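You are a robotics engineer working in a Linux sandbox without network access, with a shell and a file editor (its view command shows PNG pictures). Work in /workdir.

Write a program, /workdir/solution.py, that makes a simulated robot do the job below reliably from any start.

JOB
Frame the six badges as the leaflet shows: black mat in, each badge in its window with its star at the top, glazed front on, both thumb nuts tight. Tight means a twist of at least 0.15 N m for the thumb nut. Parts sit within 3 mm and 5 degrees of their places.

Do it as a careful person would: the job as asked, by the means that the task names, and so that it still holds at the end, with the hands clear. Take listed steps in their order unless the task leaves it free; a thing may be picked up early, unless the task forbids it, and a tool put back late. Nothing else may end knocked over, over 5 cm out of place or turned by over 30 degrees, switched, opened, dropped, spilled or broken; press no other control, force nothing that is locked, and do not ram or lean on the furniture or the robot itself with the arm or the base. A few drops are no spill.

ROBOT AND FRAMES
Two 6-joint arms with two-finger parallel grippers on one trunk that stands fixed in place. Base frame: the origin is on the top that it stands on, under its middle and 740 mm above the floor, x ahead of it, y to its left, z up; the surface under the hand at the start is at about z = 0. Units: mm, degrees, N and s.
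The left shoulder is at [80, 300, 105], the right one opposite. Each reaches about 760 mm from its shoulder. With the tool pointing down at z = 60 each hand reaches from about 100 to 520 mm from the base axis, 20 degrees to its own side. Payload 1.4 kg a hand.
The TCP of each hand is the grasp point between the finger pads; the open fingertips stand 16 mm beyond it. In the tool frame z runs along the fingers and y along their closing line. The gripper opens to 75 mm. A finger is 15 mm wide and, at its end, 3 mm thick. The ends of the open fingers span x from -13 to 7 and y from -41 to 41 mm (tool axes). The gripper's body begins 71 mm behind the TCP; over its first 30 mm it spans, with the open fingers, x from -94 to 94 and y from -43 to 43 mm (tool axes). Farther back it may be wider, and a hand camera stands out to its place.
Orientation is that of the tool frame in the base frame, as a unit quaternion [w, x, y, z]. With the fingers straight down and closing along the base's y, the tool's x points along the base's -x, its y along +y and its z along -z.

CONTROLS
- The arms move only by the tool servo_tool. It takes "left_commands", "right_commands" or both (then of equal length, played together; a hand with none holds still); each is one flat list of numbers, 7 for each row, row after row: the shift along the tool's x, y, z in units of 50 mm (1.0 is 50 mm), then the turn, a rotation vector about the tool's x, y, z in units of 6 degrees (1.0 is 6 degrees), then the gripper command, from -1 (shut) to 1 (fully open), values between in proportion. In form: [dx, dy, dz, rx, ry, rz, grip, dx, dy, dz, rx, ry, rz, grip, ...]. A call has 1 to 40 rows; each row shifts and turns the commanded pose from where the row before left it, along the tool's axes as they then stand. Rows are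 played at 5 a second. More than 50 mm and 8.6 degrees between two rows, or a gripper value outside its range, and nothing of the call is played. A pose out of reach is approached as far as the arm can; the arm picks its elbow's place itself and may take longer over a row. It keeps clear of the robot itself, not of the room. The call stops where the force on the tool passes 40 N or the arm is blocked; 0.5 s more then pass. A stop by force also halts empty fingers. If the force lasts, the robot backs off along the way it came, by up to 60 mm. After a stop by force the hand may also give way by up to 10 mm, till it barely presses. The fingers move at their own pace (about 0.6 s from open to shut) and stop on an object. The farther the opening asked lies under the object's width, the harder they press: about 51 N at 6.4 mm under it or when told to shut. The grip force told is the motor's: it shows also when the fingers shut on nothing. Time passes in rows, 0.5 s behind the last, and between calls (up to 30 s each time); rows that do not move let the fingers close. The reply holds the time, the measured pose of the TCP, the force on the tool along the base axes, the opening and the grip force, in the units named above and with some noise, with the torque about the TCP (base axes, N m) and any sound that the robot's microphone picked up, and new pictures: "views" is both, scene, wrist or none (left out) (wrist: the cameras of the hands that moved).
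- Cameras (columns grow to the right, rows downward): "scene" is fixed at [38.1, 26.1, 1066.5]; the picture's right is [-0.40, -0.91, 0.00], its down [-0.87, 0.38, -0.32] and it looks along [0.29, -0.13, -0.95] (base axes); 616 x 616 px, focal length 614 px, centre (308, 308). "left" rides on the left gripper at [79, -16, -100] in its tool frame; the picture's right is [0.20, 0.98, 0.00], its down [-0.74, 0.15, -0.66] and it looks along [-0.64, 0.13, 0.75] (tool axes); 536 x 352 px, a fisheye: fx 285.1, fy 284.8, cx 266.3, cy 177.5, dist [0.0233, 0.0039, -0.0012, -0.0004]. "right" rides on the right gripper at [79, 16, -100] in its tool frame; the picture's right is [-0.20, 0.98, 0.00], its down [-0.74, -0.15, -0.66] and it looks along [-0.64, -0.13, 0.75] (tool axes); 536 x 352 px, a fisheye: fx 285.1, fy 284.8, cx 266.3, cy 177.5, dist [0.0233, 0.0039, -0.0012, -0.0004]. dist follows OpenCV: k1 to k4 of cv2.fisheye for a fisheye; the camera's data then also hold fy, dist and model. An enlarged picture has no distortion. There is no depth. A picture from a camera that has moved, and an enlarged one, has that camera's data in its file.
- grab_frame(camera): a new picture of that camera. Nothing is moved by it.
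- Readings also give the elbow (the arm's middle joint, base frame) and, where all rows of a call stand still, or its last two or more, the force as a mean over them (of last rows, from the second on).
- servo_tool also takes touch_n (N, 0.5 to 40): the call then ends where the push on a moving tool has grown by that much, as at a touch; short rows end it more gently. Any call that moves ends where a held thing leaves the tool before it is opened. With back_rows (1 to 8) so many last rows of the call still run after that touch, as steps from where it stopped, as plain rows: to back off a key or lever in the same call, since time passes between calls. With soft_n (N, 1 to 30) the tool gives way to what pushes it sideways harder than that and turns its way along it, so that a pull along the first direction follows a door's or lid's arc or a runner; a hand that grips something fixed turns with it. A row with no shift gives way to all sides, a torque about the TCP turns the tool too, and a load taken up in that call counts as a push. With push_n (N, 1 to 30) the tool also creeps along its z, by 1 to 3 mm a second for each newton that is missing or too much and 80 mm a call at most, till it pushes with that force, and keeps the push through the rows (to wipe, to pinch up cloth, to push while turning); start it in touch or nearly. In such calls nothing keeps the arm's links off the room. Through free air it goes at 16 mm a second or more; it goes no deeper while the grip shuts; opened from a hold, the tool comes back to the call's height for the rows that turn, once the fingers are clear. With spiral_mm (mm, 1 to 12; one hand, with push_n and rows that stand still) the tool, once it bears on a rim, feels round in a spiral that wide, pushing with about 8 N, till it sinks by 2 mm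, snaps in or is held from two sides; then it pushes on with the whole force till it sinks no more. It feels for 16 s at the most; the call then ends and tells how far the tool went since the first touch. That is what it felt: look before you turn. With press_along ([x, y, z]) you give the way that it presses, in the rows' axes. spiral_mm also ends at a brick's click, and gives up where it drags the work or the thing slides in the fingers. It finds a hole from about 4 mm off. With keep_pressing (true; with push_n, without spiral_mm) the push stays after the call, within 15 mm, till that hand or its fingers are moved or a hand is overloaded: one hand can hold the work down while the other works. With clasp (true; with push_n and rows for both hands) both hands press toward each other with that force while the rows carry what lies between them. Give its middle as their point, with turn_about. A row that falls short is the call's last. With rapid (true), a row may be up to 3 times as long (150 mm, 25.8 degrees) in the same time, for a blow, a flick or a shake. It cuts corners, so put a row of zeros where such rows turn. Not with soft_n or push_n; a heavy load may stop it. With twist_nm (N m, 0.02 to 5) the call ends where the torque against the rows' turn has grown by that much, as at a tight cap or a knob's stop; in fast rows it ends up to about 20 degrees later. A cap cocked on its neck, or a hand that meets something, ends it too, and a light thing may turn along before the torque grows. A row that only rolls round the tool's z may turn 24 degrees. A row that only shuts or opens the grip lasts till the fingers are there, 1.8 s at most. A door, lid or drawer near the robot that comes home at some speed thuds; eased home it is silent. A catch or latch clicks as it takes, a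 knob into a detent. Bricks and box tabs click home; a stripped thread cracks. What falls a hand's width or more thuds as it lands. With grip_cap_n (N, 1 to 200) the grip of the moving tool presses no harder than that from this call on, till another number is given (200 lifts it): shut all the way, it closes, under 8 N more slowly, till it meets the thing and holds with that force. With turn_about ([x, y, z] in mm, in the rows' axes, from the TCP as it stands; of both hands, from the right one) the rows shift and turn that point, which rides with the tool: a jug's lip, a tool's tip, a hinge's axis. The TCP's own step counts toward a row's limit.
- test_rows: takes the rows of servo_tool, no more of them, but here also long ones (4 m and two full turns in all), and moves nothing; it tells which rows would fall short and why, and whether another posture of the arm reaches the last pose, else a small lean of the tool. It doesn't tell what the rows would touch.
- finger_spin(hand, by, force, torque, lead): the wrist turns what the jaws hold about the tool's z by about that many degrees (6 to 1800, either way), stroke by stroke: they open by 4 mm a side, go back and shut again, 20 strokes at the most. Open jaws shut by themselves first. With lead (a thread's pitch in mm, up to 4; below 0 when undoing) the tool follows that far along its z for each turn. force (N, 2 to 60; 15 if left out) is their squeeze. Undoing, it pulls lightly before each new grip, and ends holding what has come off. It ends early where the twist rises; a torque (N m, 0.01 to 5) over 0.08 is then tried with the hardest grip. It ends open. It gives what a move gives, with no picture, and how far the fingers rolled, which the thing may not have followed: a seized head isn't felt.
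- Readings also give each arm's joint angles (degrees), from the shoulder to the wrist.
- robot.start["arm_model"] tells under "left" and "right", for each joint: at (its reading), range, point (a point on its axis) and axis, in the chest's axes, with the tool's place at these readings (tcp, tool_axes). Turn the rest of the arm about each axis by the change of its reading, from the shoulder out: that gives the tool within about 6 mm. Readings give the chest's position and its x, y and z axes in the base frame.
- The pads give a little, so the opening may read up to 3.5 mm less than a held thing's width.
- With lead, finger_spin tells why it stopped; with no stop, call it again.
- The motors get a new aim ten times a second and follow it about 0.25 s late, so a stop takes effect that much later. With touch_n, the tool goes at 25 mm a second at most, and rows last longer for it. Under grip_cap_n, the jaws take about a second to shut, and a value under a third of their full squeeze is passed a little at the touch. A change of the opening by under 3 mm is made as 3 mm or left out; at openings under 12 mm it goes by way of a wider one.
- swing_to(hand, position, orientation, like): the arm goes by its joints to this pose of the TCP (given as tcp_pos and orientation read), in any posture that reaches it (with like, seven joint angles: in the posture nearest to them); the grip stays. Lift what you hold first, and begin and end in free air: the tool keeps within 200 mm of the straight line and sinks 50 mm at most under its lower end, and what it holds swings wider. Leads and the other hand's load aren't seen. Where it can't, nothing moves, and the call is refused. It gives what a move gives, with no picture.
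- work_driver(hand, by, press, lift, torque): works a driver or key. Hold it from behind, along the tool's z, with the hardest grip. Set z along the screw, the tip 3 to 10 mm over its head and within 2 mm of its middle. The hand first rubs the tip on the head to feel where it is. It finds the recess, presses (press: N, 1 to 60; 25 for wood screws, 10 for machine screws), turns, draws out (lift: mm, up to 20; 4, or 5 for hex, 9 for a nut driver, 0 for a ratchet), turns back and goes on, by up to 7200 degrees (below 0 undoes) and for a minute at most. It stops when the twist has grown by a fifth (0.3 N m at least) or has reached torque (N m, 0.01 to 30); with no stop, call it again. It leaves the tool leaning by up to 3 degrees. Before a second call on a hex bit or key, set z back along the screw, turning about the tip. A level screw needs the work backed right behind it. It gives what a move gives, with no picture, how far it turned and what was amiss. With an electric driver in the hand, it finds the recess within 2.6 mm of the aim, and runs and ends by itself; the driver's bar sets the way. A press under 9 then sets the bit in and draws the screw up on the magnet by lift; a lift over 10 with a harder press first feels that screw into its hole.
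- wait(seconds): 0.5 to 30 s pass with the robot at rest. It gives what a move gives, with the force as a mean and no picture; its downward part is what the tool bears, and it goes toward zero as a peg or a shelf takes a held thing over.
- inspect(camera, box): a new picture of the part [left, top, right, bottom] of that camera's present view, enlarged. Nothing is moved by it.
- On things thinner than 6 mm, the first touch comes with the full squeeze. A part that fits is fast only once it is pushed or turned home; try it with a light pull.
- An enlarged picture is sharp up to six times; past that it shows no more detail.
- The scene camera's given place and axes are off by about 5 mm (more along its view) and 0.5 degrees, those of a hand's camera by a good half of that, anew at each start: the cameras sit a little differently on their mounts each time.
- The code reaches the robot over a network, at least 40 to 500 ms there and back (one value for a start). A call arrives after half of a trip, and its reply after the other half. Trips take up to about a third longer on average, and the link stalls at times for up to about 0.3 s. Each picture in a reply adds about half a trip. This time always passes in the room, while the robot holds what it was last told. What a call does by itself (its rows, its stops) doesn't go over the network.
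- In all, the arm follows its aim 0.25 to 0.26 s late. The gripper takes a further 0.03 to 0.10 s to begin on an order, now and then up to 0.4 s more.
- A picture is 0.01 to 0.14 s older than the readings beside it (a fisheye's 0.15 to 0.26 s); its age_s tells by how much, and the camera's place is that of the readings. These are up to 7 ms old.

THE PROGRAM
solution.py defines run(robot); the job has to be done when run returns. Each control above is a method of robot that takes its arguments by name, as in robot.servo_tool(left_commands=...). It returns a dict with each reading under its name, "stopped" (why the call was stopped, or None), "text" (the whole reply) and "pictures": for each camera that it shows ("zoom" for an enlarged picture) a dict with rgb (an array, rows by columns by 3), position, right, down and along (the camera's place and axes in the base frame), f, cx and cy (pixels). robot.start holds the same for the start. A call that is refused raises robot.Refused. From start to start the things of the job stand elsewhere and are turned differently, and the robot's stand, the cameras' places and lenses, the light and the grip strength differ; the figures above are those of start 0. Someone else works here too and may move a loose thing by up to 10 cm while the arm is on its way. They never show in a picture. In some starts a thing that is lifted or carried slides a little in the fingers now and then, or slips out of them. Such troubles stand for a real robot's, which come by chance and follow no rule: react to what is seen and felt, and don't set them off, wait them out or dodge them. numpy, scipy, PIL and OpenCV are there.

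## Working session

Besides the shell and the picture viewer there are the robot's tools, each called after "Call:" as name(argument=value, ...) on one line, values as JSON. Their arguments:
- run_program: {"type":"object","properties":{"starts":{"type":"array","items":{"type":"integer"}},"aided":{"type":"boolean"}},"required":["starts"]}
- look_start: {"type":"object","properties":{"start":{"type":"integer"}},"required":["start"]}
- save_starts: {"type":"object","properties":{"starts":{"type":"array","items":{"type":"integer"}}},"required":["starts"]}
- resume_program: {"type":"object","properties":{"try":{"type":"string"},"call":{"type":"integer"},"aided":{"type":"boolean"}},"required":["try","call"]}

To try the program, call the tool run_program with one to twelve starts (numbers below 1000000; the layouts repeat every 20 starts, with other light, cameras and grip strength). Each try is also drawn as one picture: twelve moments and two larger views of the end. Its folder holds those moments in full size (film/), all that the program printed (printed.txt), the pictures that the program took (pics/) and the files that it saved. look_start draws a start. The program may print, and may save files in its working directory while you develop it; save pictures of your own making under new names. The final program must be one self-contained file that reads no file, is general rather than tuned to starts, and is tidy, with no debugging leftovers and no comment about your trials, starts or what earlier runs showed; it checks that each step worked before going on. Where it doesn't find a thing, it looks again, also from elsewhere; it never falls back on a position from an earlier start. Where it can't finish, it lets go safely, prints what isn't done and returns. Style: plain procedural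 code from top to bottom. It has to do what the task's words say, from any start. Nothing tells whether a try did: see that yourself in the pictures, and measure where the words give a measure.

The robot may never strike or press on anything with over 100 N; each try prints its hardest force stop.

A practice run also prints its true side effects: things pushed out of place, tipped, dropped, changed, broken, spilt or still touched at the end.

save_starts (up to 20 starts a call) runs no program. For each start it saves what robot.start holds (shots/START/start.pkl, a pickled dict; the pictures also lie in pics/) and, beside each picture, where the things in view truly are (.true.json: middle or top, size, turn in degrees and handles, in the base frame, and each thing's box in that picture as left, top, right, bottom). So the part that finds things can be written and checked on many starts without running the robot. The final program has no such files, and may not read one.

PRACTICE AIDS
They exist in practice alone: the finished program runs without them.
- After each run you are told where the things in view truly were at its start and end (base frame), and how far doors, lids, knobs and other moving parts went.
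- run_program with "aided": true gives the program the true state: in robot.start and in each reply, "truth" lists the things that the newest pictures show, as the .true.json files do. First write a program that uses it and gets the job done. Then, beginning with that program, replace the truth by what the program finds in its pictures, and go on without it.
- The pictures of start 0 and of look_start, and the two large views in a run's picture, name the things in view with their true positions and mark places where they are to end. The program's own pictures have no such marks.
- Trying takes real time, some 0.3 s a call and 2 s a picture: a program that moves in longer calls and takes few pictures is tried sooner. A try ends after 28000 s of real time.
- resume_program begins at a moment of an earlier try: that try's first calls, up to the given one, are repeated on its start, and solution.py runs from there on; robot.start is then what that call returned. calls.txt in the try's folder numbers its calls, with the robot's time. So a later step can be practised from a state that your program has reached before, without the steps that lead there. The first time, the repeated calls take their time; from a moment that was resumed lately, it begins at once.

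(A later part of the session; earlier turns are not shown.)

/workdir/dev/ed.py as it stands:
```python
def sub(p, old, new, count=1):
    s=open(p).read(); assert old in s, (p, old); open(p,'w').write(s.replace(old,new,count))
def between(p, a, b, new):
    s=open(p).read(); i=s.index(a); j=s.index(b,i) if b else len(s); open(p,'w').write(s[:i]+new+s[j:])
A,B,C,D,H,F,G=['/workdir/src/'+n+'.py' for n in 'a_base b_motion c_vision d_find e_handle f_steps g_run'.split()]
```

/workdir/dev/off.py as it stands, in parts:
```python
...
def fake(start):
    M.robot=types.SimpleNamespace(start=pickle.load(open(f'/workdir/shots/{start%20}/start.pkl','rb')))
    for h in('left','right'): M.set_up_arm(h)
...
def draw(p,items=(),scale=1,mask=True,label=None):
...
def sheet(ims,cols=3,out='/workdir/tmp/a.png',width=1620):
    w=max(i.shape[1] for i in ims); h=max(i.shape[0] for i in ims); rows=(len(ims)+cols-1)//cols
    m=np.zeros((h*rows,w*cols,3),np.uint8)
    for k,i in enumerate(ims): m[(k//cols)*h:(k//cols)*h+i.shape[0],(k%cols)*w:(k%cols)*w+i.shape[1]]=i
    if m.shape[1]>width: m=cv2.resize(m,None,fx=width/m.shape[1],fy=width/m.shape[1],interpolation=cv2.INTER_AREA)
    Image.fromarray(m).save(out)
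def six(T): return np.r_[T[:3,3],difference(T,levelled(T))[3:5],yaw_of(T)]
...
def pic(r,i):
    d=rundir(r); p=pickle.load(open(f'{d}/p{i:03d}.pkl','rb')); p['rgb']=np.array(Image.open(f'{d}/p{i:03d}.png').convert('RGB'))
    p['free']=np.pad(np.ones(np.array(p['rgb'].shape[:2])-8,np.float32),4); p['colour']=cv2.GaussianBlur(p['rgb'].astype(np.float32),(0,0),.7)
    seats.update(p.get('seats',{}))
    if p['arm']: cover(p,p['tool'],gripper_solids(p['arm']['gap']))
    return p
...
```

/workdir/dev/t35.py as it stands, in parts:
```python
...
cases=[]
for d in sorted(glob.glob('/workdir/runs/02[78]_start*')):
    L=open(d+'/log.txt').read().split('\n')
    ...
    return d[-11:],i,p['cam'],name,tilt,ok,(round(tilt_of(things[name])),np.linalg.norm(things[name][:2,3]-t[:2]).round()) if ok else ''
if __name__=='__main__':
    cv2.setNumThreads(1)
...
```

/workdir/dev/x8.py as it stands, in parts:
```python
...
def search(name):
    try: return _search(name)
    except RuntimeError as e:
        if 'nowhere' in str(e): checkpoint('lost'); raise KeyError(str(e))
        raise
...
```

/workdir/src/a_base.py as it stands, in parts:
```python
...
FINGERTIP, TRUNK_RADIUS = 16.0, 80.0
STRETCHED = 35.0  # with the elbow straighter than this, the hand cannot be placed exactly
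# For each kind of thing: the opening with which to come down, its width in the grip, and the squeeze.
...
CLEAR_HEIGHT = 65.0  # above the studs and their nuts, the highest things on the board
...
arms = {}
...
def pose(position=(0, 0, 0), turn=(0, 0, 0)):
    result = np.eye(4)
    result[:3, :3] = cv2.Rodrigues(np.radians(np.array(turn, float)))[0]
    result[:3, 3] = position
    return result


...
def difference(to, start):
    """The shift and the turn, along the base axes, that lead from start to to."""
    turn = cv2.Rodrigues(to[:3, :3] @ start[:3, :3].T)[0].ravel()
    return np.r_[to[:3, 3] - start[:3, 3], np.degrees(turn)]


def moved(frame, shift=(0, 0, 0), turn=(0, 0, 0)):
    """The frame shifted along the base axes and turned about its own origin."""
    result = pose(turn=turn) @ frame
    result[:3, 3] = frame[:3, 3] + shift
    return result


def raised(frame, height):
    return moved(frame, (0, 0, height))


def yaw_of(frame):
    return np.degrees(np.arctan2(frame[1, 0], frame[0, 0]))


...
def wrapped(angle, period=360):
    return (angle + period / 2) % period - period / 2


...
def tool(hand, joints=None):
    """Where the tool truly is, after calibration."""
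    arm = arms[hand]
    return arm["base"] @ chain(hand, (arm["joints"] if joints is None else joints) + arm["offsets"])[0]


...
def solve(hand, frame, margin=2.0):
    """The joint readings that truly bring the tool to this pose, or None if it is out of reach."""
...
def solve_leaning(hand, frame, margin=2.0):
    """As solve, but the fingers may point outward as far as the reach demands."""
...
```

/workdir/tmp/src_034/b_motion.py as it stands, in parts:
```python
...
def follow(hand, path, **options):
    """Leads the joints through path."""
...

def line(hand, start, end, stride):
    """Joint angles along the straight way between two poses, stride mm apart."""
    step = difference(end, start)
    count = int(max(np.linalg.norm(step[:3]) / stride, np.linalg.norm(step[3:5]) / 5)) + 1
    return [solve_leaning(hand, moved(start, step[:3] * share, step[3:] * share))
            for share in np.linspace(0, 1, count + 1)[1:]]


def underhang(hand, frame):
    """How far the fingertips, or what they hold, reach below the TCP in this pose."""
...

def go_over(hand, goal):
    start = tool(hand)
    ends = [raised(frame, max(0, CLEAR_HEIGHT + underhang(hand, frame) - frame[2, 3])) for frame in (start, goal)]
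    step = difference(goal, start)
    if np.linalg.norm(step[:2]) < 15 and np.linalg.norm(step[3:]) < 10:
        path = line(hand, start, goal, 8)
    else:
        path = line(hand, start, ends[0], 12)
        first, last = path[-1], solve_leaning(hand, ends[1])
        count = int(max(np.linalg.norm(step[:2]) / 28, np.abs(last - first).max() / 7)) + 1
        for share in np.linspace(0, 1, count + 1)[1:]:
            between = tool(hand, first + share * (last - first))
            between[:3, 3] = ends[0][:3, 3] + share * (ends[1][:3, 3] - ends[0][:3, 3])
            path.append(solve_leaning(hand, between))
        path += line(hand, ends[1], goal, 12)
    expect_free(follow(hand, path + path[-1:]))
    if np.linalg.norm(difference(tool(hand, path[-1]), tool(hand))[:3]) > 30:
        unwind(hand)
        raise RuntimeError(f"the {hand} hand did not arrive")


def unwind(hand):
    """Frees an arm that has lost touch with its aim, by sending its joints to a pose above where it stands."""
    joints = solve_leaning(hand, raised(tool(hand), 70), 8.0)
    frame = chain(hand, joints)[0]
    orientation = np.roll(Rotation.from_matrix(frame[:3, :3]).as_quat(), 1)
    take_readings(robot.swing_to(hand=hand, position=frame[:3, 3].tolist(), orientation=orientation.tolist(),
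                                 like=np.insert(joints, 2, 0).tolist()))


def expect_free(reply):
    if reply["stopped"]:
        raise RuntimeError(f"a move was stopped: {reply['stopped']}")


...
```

```bash
cd /workdir; for s in 84 85 86 88 89 90 91 92 93 94 96; do echo "== $s"; grep -E 'LAG|!!' runs/034_start$s/log.txt | grep -v 'held thing left' | cut -c1-230 | head -5; done
```

```text
== 84
[160  363s]   LAG left 14 [-0.92 -0.81  2.26 -0.6   1.32 -1.46] at [65.62 20.59 92.3  65.78 87.81 16.98]
[294  640s]   LAG right 14 [-0.09 -1.84  0.27 -0.15 -0.01 -0.1 ] at [55.37 57.3  36.86 84.24 90.77 86.46]
[413  909s]   LAG left 14 [-0.64 -0.36  2.99 -1.45  0.71 -1.71] at [ 73.68  42.86  56.    78.97  87.8  -15.14]
[415  915s]   LAG left 12 [ 0.51 -1.   -0.74  0.8  -0.94  1.43] at [ 72.22  44.49  63.94  71.93  89.7  -18.59]
[477 1057s]   LAG right 18 [-2.07  0.29 -0.19 -0.42  1.5  -0.74] at [  52.06   20.1    89.54   68.92   90.08 -102.98]
== 85
[126  286s]   LAG left 13 [-0.93 -0.37 -1.41  1.75  1.15 -0.49] at [55.31 36.24 69.42 73.47 86.73 30.6 ]
[165  378s]   LAG left 13 [-0.71 -0.69  1.82 -0.34  1.63 -1.25] at [65.81 21.28 92.46 64.93 86.94 13.13]
[265  600s]   LAG left 14 [-1.35 -0.41 -1.43  0.64  1.3  -0.31] at [64.86 20.19 96.95 63.32 87.08 25.94]
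[318  713s]   LAG left 14 [-1.05 -0.36  1.49 -1.51  2.29 -1.2 ] at [26.78 18.94 83.24 77.51 86.06  2.17]
[520 1176s]   LAG right 17 [-1.68  0.5   1.15 -0.97  1.68 -0.5 ] at [60.66 22.97 76.01 80.95 88.05 -0.01]
== 86
[ 50  131s]   LAG right 13 [ 0.45 -0.26  2.72 -2.65 -1.23  0.63] at [-28.07  -0.95 102.66  73.81  92.11 -13.32]
[140  346s]   LAG right 13 [-1.43 -0.41 -0.7   0.81  0.75 -0.16] at [70.92 38.99 65.77 70.36 89.72 43.36]
[187  461s]   LAG left 20 [-2.09  0.96 -1.04  0.01  1.57 -0.81] at [48.41 38.29 53.53 84.47 85.22 -1.59]
[191  473s]   LAG right 14 [-0.85  0.41  0.58  2.26  0.22 -0.36] at [44.14 51.97 38.06 82.88 85.08 12.67]
[543 1317s]   LAG left 13 [-1.47  1.2  -0.96  0.48  0.11 -1.9 ] at [ 78.42  41.15  61.05  73.91  86.22 -59.83]
== 88
[117  267s] !! servo_tool {} | right hand out of reach, approached as far as the arm can: row 1 (row 1: the arm can't take that pose from this posture; short by 0.0 mm and 3.0 degrees) gaps 23.4 48.6
[118  268s] !! servo_tool {} | right hand out of reach, approached as far as the arm can: row 4 (row 4: joint 4 at its end (1 is at the shoulder); short by 5.0 mm and 0.0 degrees) gaps 23.4 48.6
[118  268s]   LAG right 17 [-0.08 -3.1   1.28 -1.08 -0.04 -0.04] at [40.24 54.08 44.2  86.41 89.02 25.59]
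[139  315s] !! servo_tool {} | right hand out of reach, approached as far as the arm can: row 1 (row 1: the arm can't take that pose from this posture; short by 0.0 mm and 3.0 degrees) gaps 23.4 49.6
[140  317s] !! servo_tool {} | right hand out of reach, approached as far as the arm can: row 4 (row 4: joint 4 at its end (1 is at the shoulder); short by 5.0 mm and 0.0 degrees) gaps 23.4 49.6
== 89
[ 67  169s]   LAG left 12 [-0.65 -0.69 -1.41  0.69  0.92 -0.23] at [31.17 32.62 67.16 84.54 87.7   3.29]
[141  334s]   LAG right 12 [-1.25  0.    0.14 -0.14  1.66 -0.72] at [25.37 17.98 92.8  71.12 90.45  4.18]
[243  579s] !! servo_tool {} | heard: thud gaps 52.8 48.6
[300  716s]   LAG right 17 [-1.84  0.44  0.   -0.49  1.86 -0.5 ] at [35.59 15.81 87.53 78.69 90.22 56.  ]
== 90
[115  251s]   LAG right 12 [ 0.3  -1.62 -0.17  0.4  -0.08  0.13] at [37.3  43.32 64.28 74.39 90.92  7.52]
[181  392s]   LAG left 14 [ 0.2  -0.2   3.4  -3.08 -0.78 -0.21] at [-16.74   1.4  102.62  79.77  91.75  -1.04]
[198  432s]   LAG right 12 [ 0.32 -1.68  0.08  0.15 -0.19  1.54] at [ 49.49  45.23  60.5   75.89  90.66 -71.43]
[229  500s]   LAG right 16 [ 0.06  1.52  0.82 -0.79 -0.06 -0.19] at [ 45.01  49.98  49.89  79.43  90.41 105.26]
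[236  516s]   LAG left 16 [-1.83  1.   -1.95  1.18  0.86 -0.22] at [46.11 37.24 56.51 83.74 89.96  0.32]
== 91
[128  266s]   LAG left 13 [-1.57  0.11 -1.35  0.53  0.6  -0.6 ] at [45.78 24.96 77.01 80.91 88.87  1.3 ]
[391  803s]   LAG right 12 [ 1.19  0.66  0.85 -0.3  -1.74  0.67] at [-24.97   0.33 103.81  72.07  92.06 -14.24]
[414  854s]   LAG right 12 [-1.62  0.5   0.59 -0.3   0.67 -0.68] at [76.98 16.59 95.88 63.22 89.25 -6.74]
[438  909s]   LAG left 14 [-1.74  1.52 -1.54  0.41  0.87 -0.25] at [46.76 23.59 77.13 81.04 88.6   0.94]
== 92
[162  348s]   LAG left 18 [-2.45 -0.87 -1.83  1.38 -0.46 -0.79] at [67.65 19.46 97.97 61.43 89.01 12.11]
[266  560s]   LAG left 17 [-2.33  1.4  -2.26  1.45  0.47 -0.63] at [43.18 29.41 68.83 78.73 88.01  0.88]
[473  979s]   LAG right 13 [-1.29  0.58 -0.07  0.56  1.02 -0.35] at [ 72.21  47.23  50.1   82.98  86.22 -23.74]
[490 1019s]   LAG left 12 [-1.4  -0.73  1.58 -1.03  1.09 -0.28] at [55.63 28.78 69.07 79.83 87.35  0.5 ]
[522 1101s]   LAG right 16 [-0.97  0.92  1.22 -0.23  1.24 -0.13] at [ 74.12  41.66  58.05  79.7   86.03 -50.94]
== 93
[115  254s]   LAG left 14 [-1.36 -0.39  1.27  0.28  1.   -1.01] at [46.91 31.01 65.66 82.33 87.94  4.48]
[175  393s]   LAG left 12 [-1.33  0.04 -1.2   0.65  0.92 -0.41] at [51.52 30.26 68.54 81.82 87.99  3.86]
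[543 1207s]   LAG right 14 [-1.6   0.19  0.33 -0.37  1.55 -0.62] at [  56.46   12.47   99.39   67.44   87.74 -100.32]
[705 1566s]   LAG right 62 [ 10.62  -4.89   4.25   0.64   0.26 -36.99] at [ 44.39  16.74  93.13  68.8   89.65 -63.68]
== 94
[224  485s]   LAG left 15 [-2.02  0.66 -0.06  0.1   1.17 -1.12] at [ 62.13  13.64 102.41  61.91  88.72  58.95]
[262  564s]   LAG left 13 [-1.53  0.45 -0.24 -0.2   1.07 -0.13] at [42.48 31.09 65.86 81.83 88.91  4.43]
[306  658s]   LAG left 12 [-1.25 -0.13  1.08 -0.21  1.21 -0.54] at [45.14 23.93 76.04 78.06 88.77  4.82]
== 96
[126  277s]   LAG right 14 [-0.53  0.87  1.31  0.12  1.   -0.4 ] at [ 49.47  38.11  60.89  78.    86.98 -78.44]
[251  588s]   LAG right 13 [-1.25  0.74 -0.41 -0.7   1.97  0.26] at [ 16.18   1.35 104.08  73.68  86.49  49.09]
```

```bash
cd /workdir/dev; cat > t37.py <<'E'
from off import *
import re
fake(0); R=[]
for d in sorted(glob.glob('/workdir/runs/034_start*')+glob.glob('/workdir/runs/028_start*')+glob.glob('/workdir/runs/026_start*')):
    st=pickle.load(open(d+'/state_get_ready.pkl','rb')); arms.update(st['arms'])
    for a in arms.values(): a['range'][2,0]=15
    last=0
    for l in open(d+'/log.txt'):
        m0=re.match(r'\[ *(\d+)',l)
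        m=re.search(r'settle (\w+) \[(.*?)\] (\S+) (\d+).*-> \[(.*)\]',l)
        if m:
            v=np.array(m[2].split(),float); e=np.array(m[5].split(),float)
            L=pose(v[:3],(0,0,v[5])); 
            # undo six(): find the rotation with these x,y parts and this yaw
            z=np.sqrt(max(0,180**2-v[3]**2-v[4]**2))
            best=None
            for rz in np.r_[np.linspace(-30,30,31)]:
                T=moved(L,turn=(v[3],v[4],rz)); c=abs(wrapped(yaw_of(T)-v[5]))
                if best is None or c<best[0]: best=(c,T)
            q=solve(m[1],best[1],0) if v[2]<150 else None
            if q is not None and np.linalg.norm(e[:2])<30: R.append((q[2],q[3],np.linalg.norm(e[:2]),float(m[3]),int(m0[1])-last))
        if m0: last=int(m0[1])
R=np.array(R); print(len(R))
for a,b in ((20,35),(35,38),(38,41),(41,44),(44,47),(47,50),(50,55),(55,65),(65,130)):
    s=R[(R[:,0]>=a)&(R[:,0]<b)]
    if len(s): print(a,b,len(s),'err 50/90/max',np.percentile(s[:,2],(50,90,100)),'missed',(s[:,2]>s[:,3]).mean().round(2),'calls',s[:,4].mean().round(1))
print()
for a,b in ((0,70),(70,78),(78,81),(81,83),(83,85),(85,90)):
    s=R[(R[:,1]>=a)&(R[:,1]<b)]
    if len(s): print('j4',a,b,len(s),'err',np.percentile(s[:,2],(50,90,100)),'missed',(s[:,2]>s[:,3]).mean().round(2),'calls',s[:,4].mean().round(1))
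E
timeout 560 python3 t37.py
```

```text
1732
20 35 8 err 50/90/max [1.16 1.47 1.7 ] missed 0.12 calls 2.4
35 38 9 err 50/90/max [0.59 1.58 1.75] missed 0.0 calls 3.0
38 41 17 err 50/90/max [0.63 1.82 2.69] missed 0.12 calls 3.0
41 44 29 err 50/90/max [0.64 1.45 1.56] missed 0.1 calls 3.1
44 47 25 err 50/90/max [ 0.66  1.86 12.47] missed 0.04 calls 2.6
47 50 29 err 50/90/max [0.8  1.64 5.37] missed 0.1 calls 2.7
50 55 55 err 50/90/max [0.77 1.57 2.61] missed 0.11 calls 2.6
55 65 91 err 50/90/max [0.73 1.71 2.66] missed 0.23 calls 2.5
65 130 1430 err 50/90/max [0.69 1.35 2.67] missed 0.12 calls 2.1

j4 0 70 1317 err [0.69 1.35 2.67] missed 0.13 calls 2.1
j4 70 78 261 err [0.7  1.52 5.37] missed 0.13 calls 2.4
j4 78 81 63 err [0.77 1.58 2.02] missed 0.14 calls 2.7
j4 81 83 33 err [0.74 1.72 2.26] missed 0.12 calls 2.8
j4 83 85 27 err [ 0.64  1.51 12.47] missed 0.04 calls 2.9
j4 85 90 31 err [0.7  1.7  2.69] missed 0.1 calls 2.5
```

```bash
cd /workdir/dev; python3 - <<'E'
from ed import *
sub(A,"STRETCHED = 35.0","ROOMY = np.array([2, 2, 11, 7, 2, 2])  # how far the joints keep from their ends where the hand may as well lean\nSTRETCHED = 35.0")
sub(B,"def line(hand, start, end, stride):","def line(hand, start, end, stride, margin=2.0):")
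sub(B,"step[3:] * share))\n            for share","step[3:] * share), margin)\n            for share")
between(B,"def go_over(","    expect_free(follow(hand, path + path[-1:]))",'''def go_over(hand, goal):
    start, margin = tool(hand), 2.0 if arms[hand]["held"] else ROOMY
    ends = [raised(frame, max(0, CLEAR_HEIGHT + underhang(hand, frame) - frame[2, 3])) for frame in (start, goal)]
    step = difference(goal, start)
    if np.linalg.norm(step[:2]) < 15 and np.linalg.norm(step[3:]) < 10:
        path = line(hand, start, goal, 8, margin)
    else:
        path = line(hand, start, ends[0], 12, margin)
        first, last = path[-1], solve_leaning(hand, ends[1], margin)
        count = int(max(np.linalg.norm(step[:2]) / 28, np.abs(last - first).max() / 7)) + 1
        for share in np.linspace(0, 1, count + 1)[1:]:
            between = tool(hand, first + share * (last - first))
            between[:3, 3] = ends[0][:3, 3] + share * (ends[1][:3, 3] - ends[0][:3, 3])
            path.append(solve_leaning(hand, between, margin))
        path += line(hand, ends[1], goal, 12, margin)
''')
sub(B,"raised(tool(hand), 70), 8.0)","raised(tool(hand), 70), ROOMY)")
E
for s in 85 90 94 86 93; do echo == $s; grep -A6 'hand_over' ../runs/034_start$s/log.txt | grep -E 'hand_over|spot|fit' | cut -c1-150 | head -9; done
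```

```text
== 85
[329  736s] > hand_over right
[333  752s]   spot 76 blue True [-2.62  5.19 -7.2  -5.83  1.21 65.39]
[337  762s]   spot 77 blue True [-1.26 -0.73  0.57 -5.56  1.3  65.67]
[476 1057s] > hand_over left
[480 1072s]   fit [115] nut [ 8.17  9.45 -7.39  0.62  0.74 -1.93] d [ 4.97 -0.75 -7.39  0.6   0.75 -1.94] q 0.61
[480 1072s]   spot 115 nut True [ 8.17  9.45 -7.39  0.62  0.74 -1.93]
[482 1078s]   fit [116] nut [-3.52 -0.82  5.73  2.9   0.45  3.13] d [-1.82  0.18  5.73  2.91  0.37  3.12] q 0.65
[482 1078s]   spot 116 nut True [-3.52 -0.82  5.73  2.9   0.45  3.13]
[655 1489s] > hand_over right
== 90
[555 1159s] > hand_over right
[559 1173s]   fit [149] nut [  0.79   2.36 -11.06  -0.94  -1.05  -0.58] d [  6.69   1.96 -11.06  -0.93  -1.06  -0.59] q 0.43
[559 1173s]   fit [149] nut [ 0.02  2.17 -9.37 -0.87  0.    1.09] d [ 11.52   4.57 -21.37  -0.87   0.01   1.09] q 0.44
[559 1173s]   fit [149] nut [ -5.61   0.26 -11.59  43.3  -76.67  42.24] d [-0.63 -1.74  2.78 -0.64  2.37 16.7 ] q 0.79
[559 1173s]   spot 149 nut True [ -5.61   0.26 -11.59  43.3  -76.67  42.24]
[559 1173s] XX hand_over the left hand does not see the nut in the other
[589 1251s] > hand_over right
[593 1267s]   fit [156] nut [ -1.06  -0.51 -12.46   0.35   1.21   3.4 ] d [  6.94   1.89 -12.46   0.38   1.2    3.39] q 0.55
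[593 1267s]   fit [156] nut [ -1.17  -0.58 -12.14   0.63   1.62   3.39] d [ 12.43   3.22 -24.14   0.68   1.6    3.38] q 0.56
== 94
[158  335s] > hand_over right
[162  349s]   spot 43 yellow True [ -0.88  13.23  -9.42  -1.56   1.35 161.73]
[165  355s]   spot 44 yellow True [ -1.58  -0.75   0.14  -1.55   1.58 162.06]
[440  916s] > hand_over left
[444  930s]   fit [109] nut [ 4.3   6.19 -3.86  2.67  1.64  0.74] d [ 2.5  -0.51 -3.86  2.68  1.63  0.71] q 0.65
[444  930s]   spot 109 nut True [ 4.3   6.19 -3.86  2.67  1.64  0.74]
[447  938s]   fit [110] nut [ 4.64 -0.26 -6.58  1.75  1.9  -0.24] d [ 4.94 -1.36 -6.58  1.75  1.9  -0.27] q 0.62
[447  938s]   spot 110 nut True [ 4.64 -0.26 -6.58  1.75  1.9  -0.24]
[477 1003s] > hand_over right
== 86
[111  263s] > hand_over right
[115  278s]   fit [34] green [  2.05  13.51  -8.04 -14.76  11.94  -1.55] d [  5.55   3.51  -8.04 -14.92  11.74  -0.  ] q 0.48
[115  278s]   fit [34] green [ 13.19  14.36 -27.31  -8.48   9.39  -0.57] d [ 16.69   4.36 -27.31  -8.52   9.35   0.13] q 0.57
[115  278s]   fit [34] green [  2.8   13.96  -8.73 -13.44   4.14  -0.53] d [  6.3    3.96  -8.73 -13.46   4.08  -0.05] q 0.78
[115  278s]   fit [34] green [ 13.06  14.39 -26.75  -9.5    9.33   0.06] d [ 10.26   0.43 -18.02   3.97   5.31   0.13] q 0.55
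[115  278s]   fit [34] green [ 1.2   8.34  2.18 40.41 15.77  0.9 ] d [ 4.7  -1.66 -2.82  5.75 15.84  0.07] q 0.31
[424  978s] > hand_over left
[428  992s]   fit [112] nut [ 4.51  7.54 -3.89  1.47  1.76  2.43] d [ 2.71 -0.56 -3.89  1.51  1.73  2.41] q 0.70
[428  992s]   spot 112 nut True [ 4.51  7.54 -3.89  1.47  1.76  2.43]
== 93
[367  770s] > hand_over left
[371  785s]   fit [96] nut [ 7.73  2.63 -6.64  0.3  -0.74 -1.75] d [ 5.23 -1.97 -6.64  0.31 -0.74 -1.75] q 0.58
[371  785s]   fit [96] nut [ 6.11  3.16 -3.49  1.13  1.   -2.28] d [  9.91  -2.84 -15.49   1.11   1.02  -2.29] q 0.60
[371  785s]   spot 96 nut False 
[371  785s] XX hand_over the right hand does not see the nut in the other
[399  854s] > hand_over left
[403  870s]   fit [103] nut [ 6.32  5.4  -6.77  1.01  1.44 -2.73] d [ 4.52 -1.3  -6.77  0.98  1.46 -2.74] q 0.63
[403  870s]   spot 103 nut True [ 6.32  5.4  -6.77  1.01  1.44 -2.73]
[406  877s]   fit [104] nut [-0.04 -1.71  1.02  1.2   1.18  0.04] d [ 1.66 -0.71  1.02  1.2   1.18  0.03] q 0.71
```

```bash
cd /workdir/dev; cat > t38.py <<'E'
from off import *
import re
cases=[]
for d in sorted(glob.glob('/workdir/runs/034_start*')+glob.glob('/workdir/runs/02[78]_start*')):
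    L=open(d+'/log.txt').read().split('\n'); last=0
    for k,l in enumerate(L):
        if '> hand_over' in l:
            for l2 in L[k+1:k+40]:
                if 'XX' in l2 or ' 0 -> ' in l2: break
                m=re.search(r'spot (\d+) nut (\w+)',l2)
                if m: cases.append((d,int(m[1]),m[2]))
if __name__=='__main__':
    print(len(cases)); ims=[]
    for d,i,ok in [c for c in cases if '034' in c[0]][::2][:15]:
        p=pic(d,i); ims.append(draw(p,label=f'{d[-2:]} {i} {p["cam"]} {ok}')[100:436,100:436].copy()); cv2.putText(ims[-1],f'{d[-2:]} {i} {ok}',(4,16),0,.6,(255,0,0),2)
    sheet(ims,5)
E
python3 t38.py
```

```text
52
```

View /workdir/tmp/a.png

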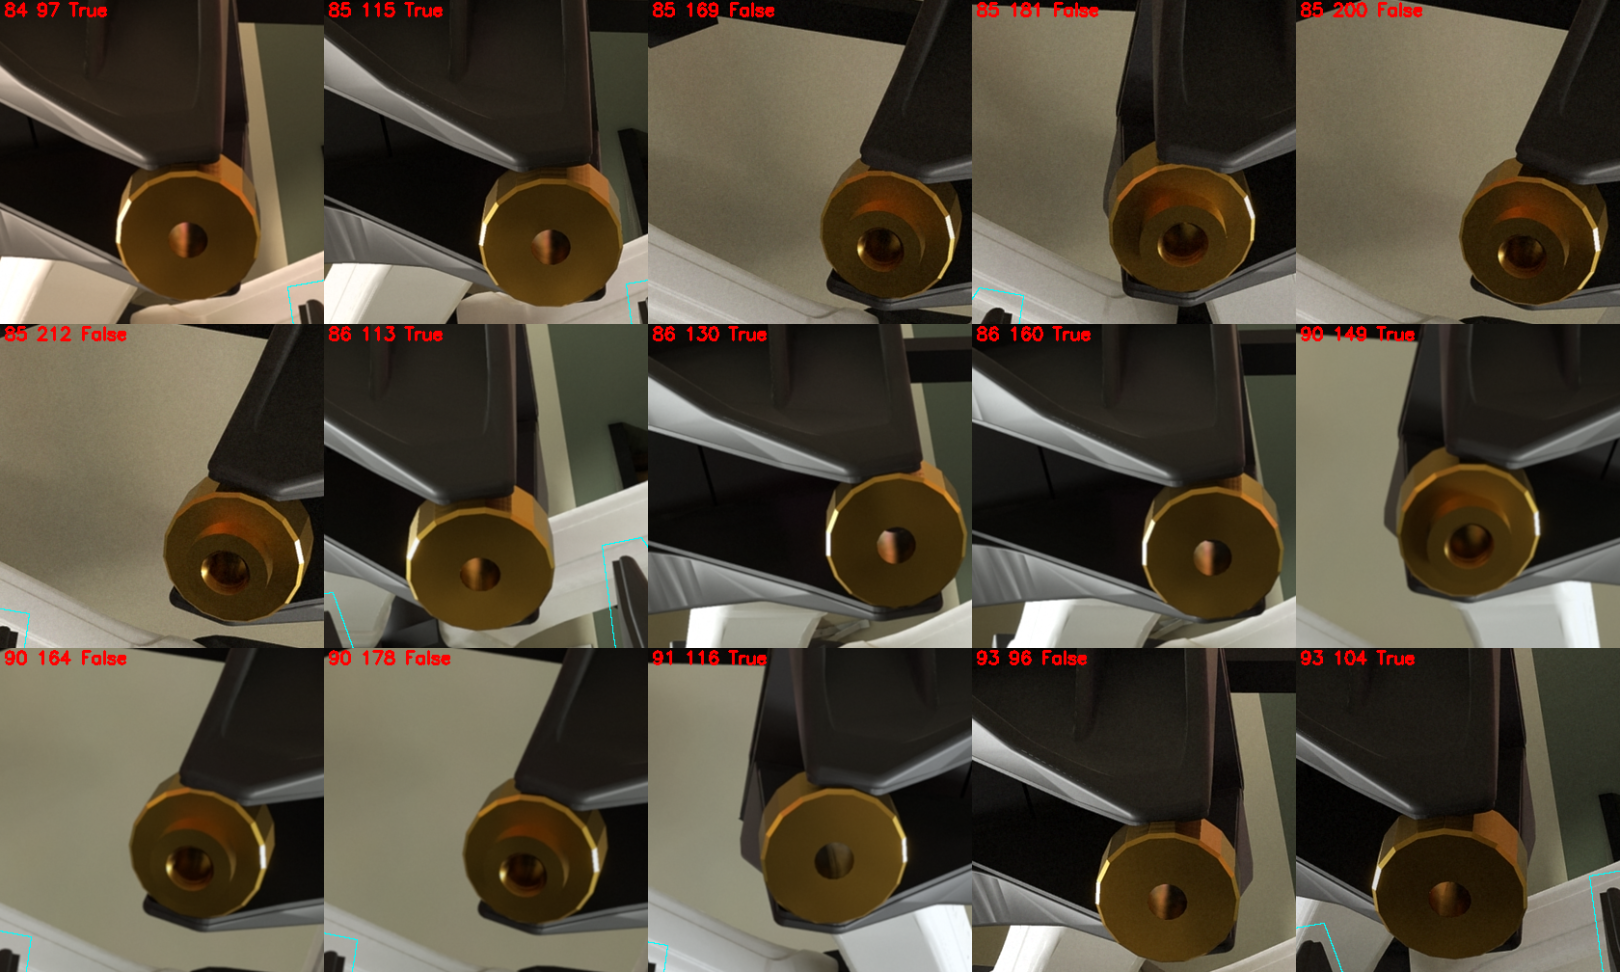

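```bash
cd /workdir; ls; wc -l src/*.py
```

```text
__pycache__
dev
pics
runs
shots
solution.py
src
start0
tmp
  215 src/a_base.py
  159 src/b_motion.py
  350 src/c_vision.py
  255 src/d_find.py
  316 src/e_handle.py
  222 src/f_steps.py
   63 src/g_run.py
 1580 total
```

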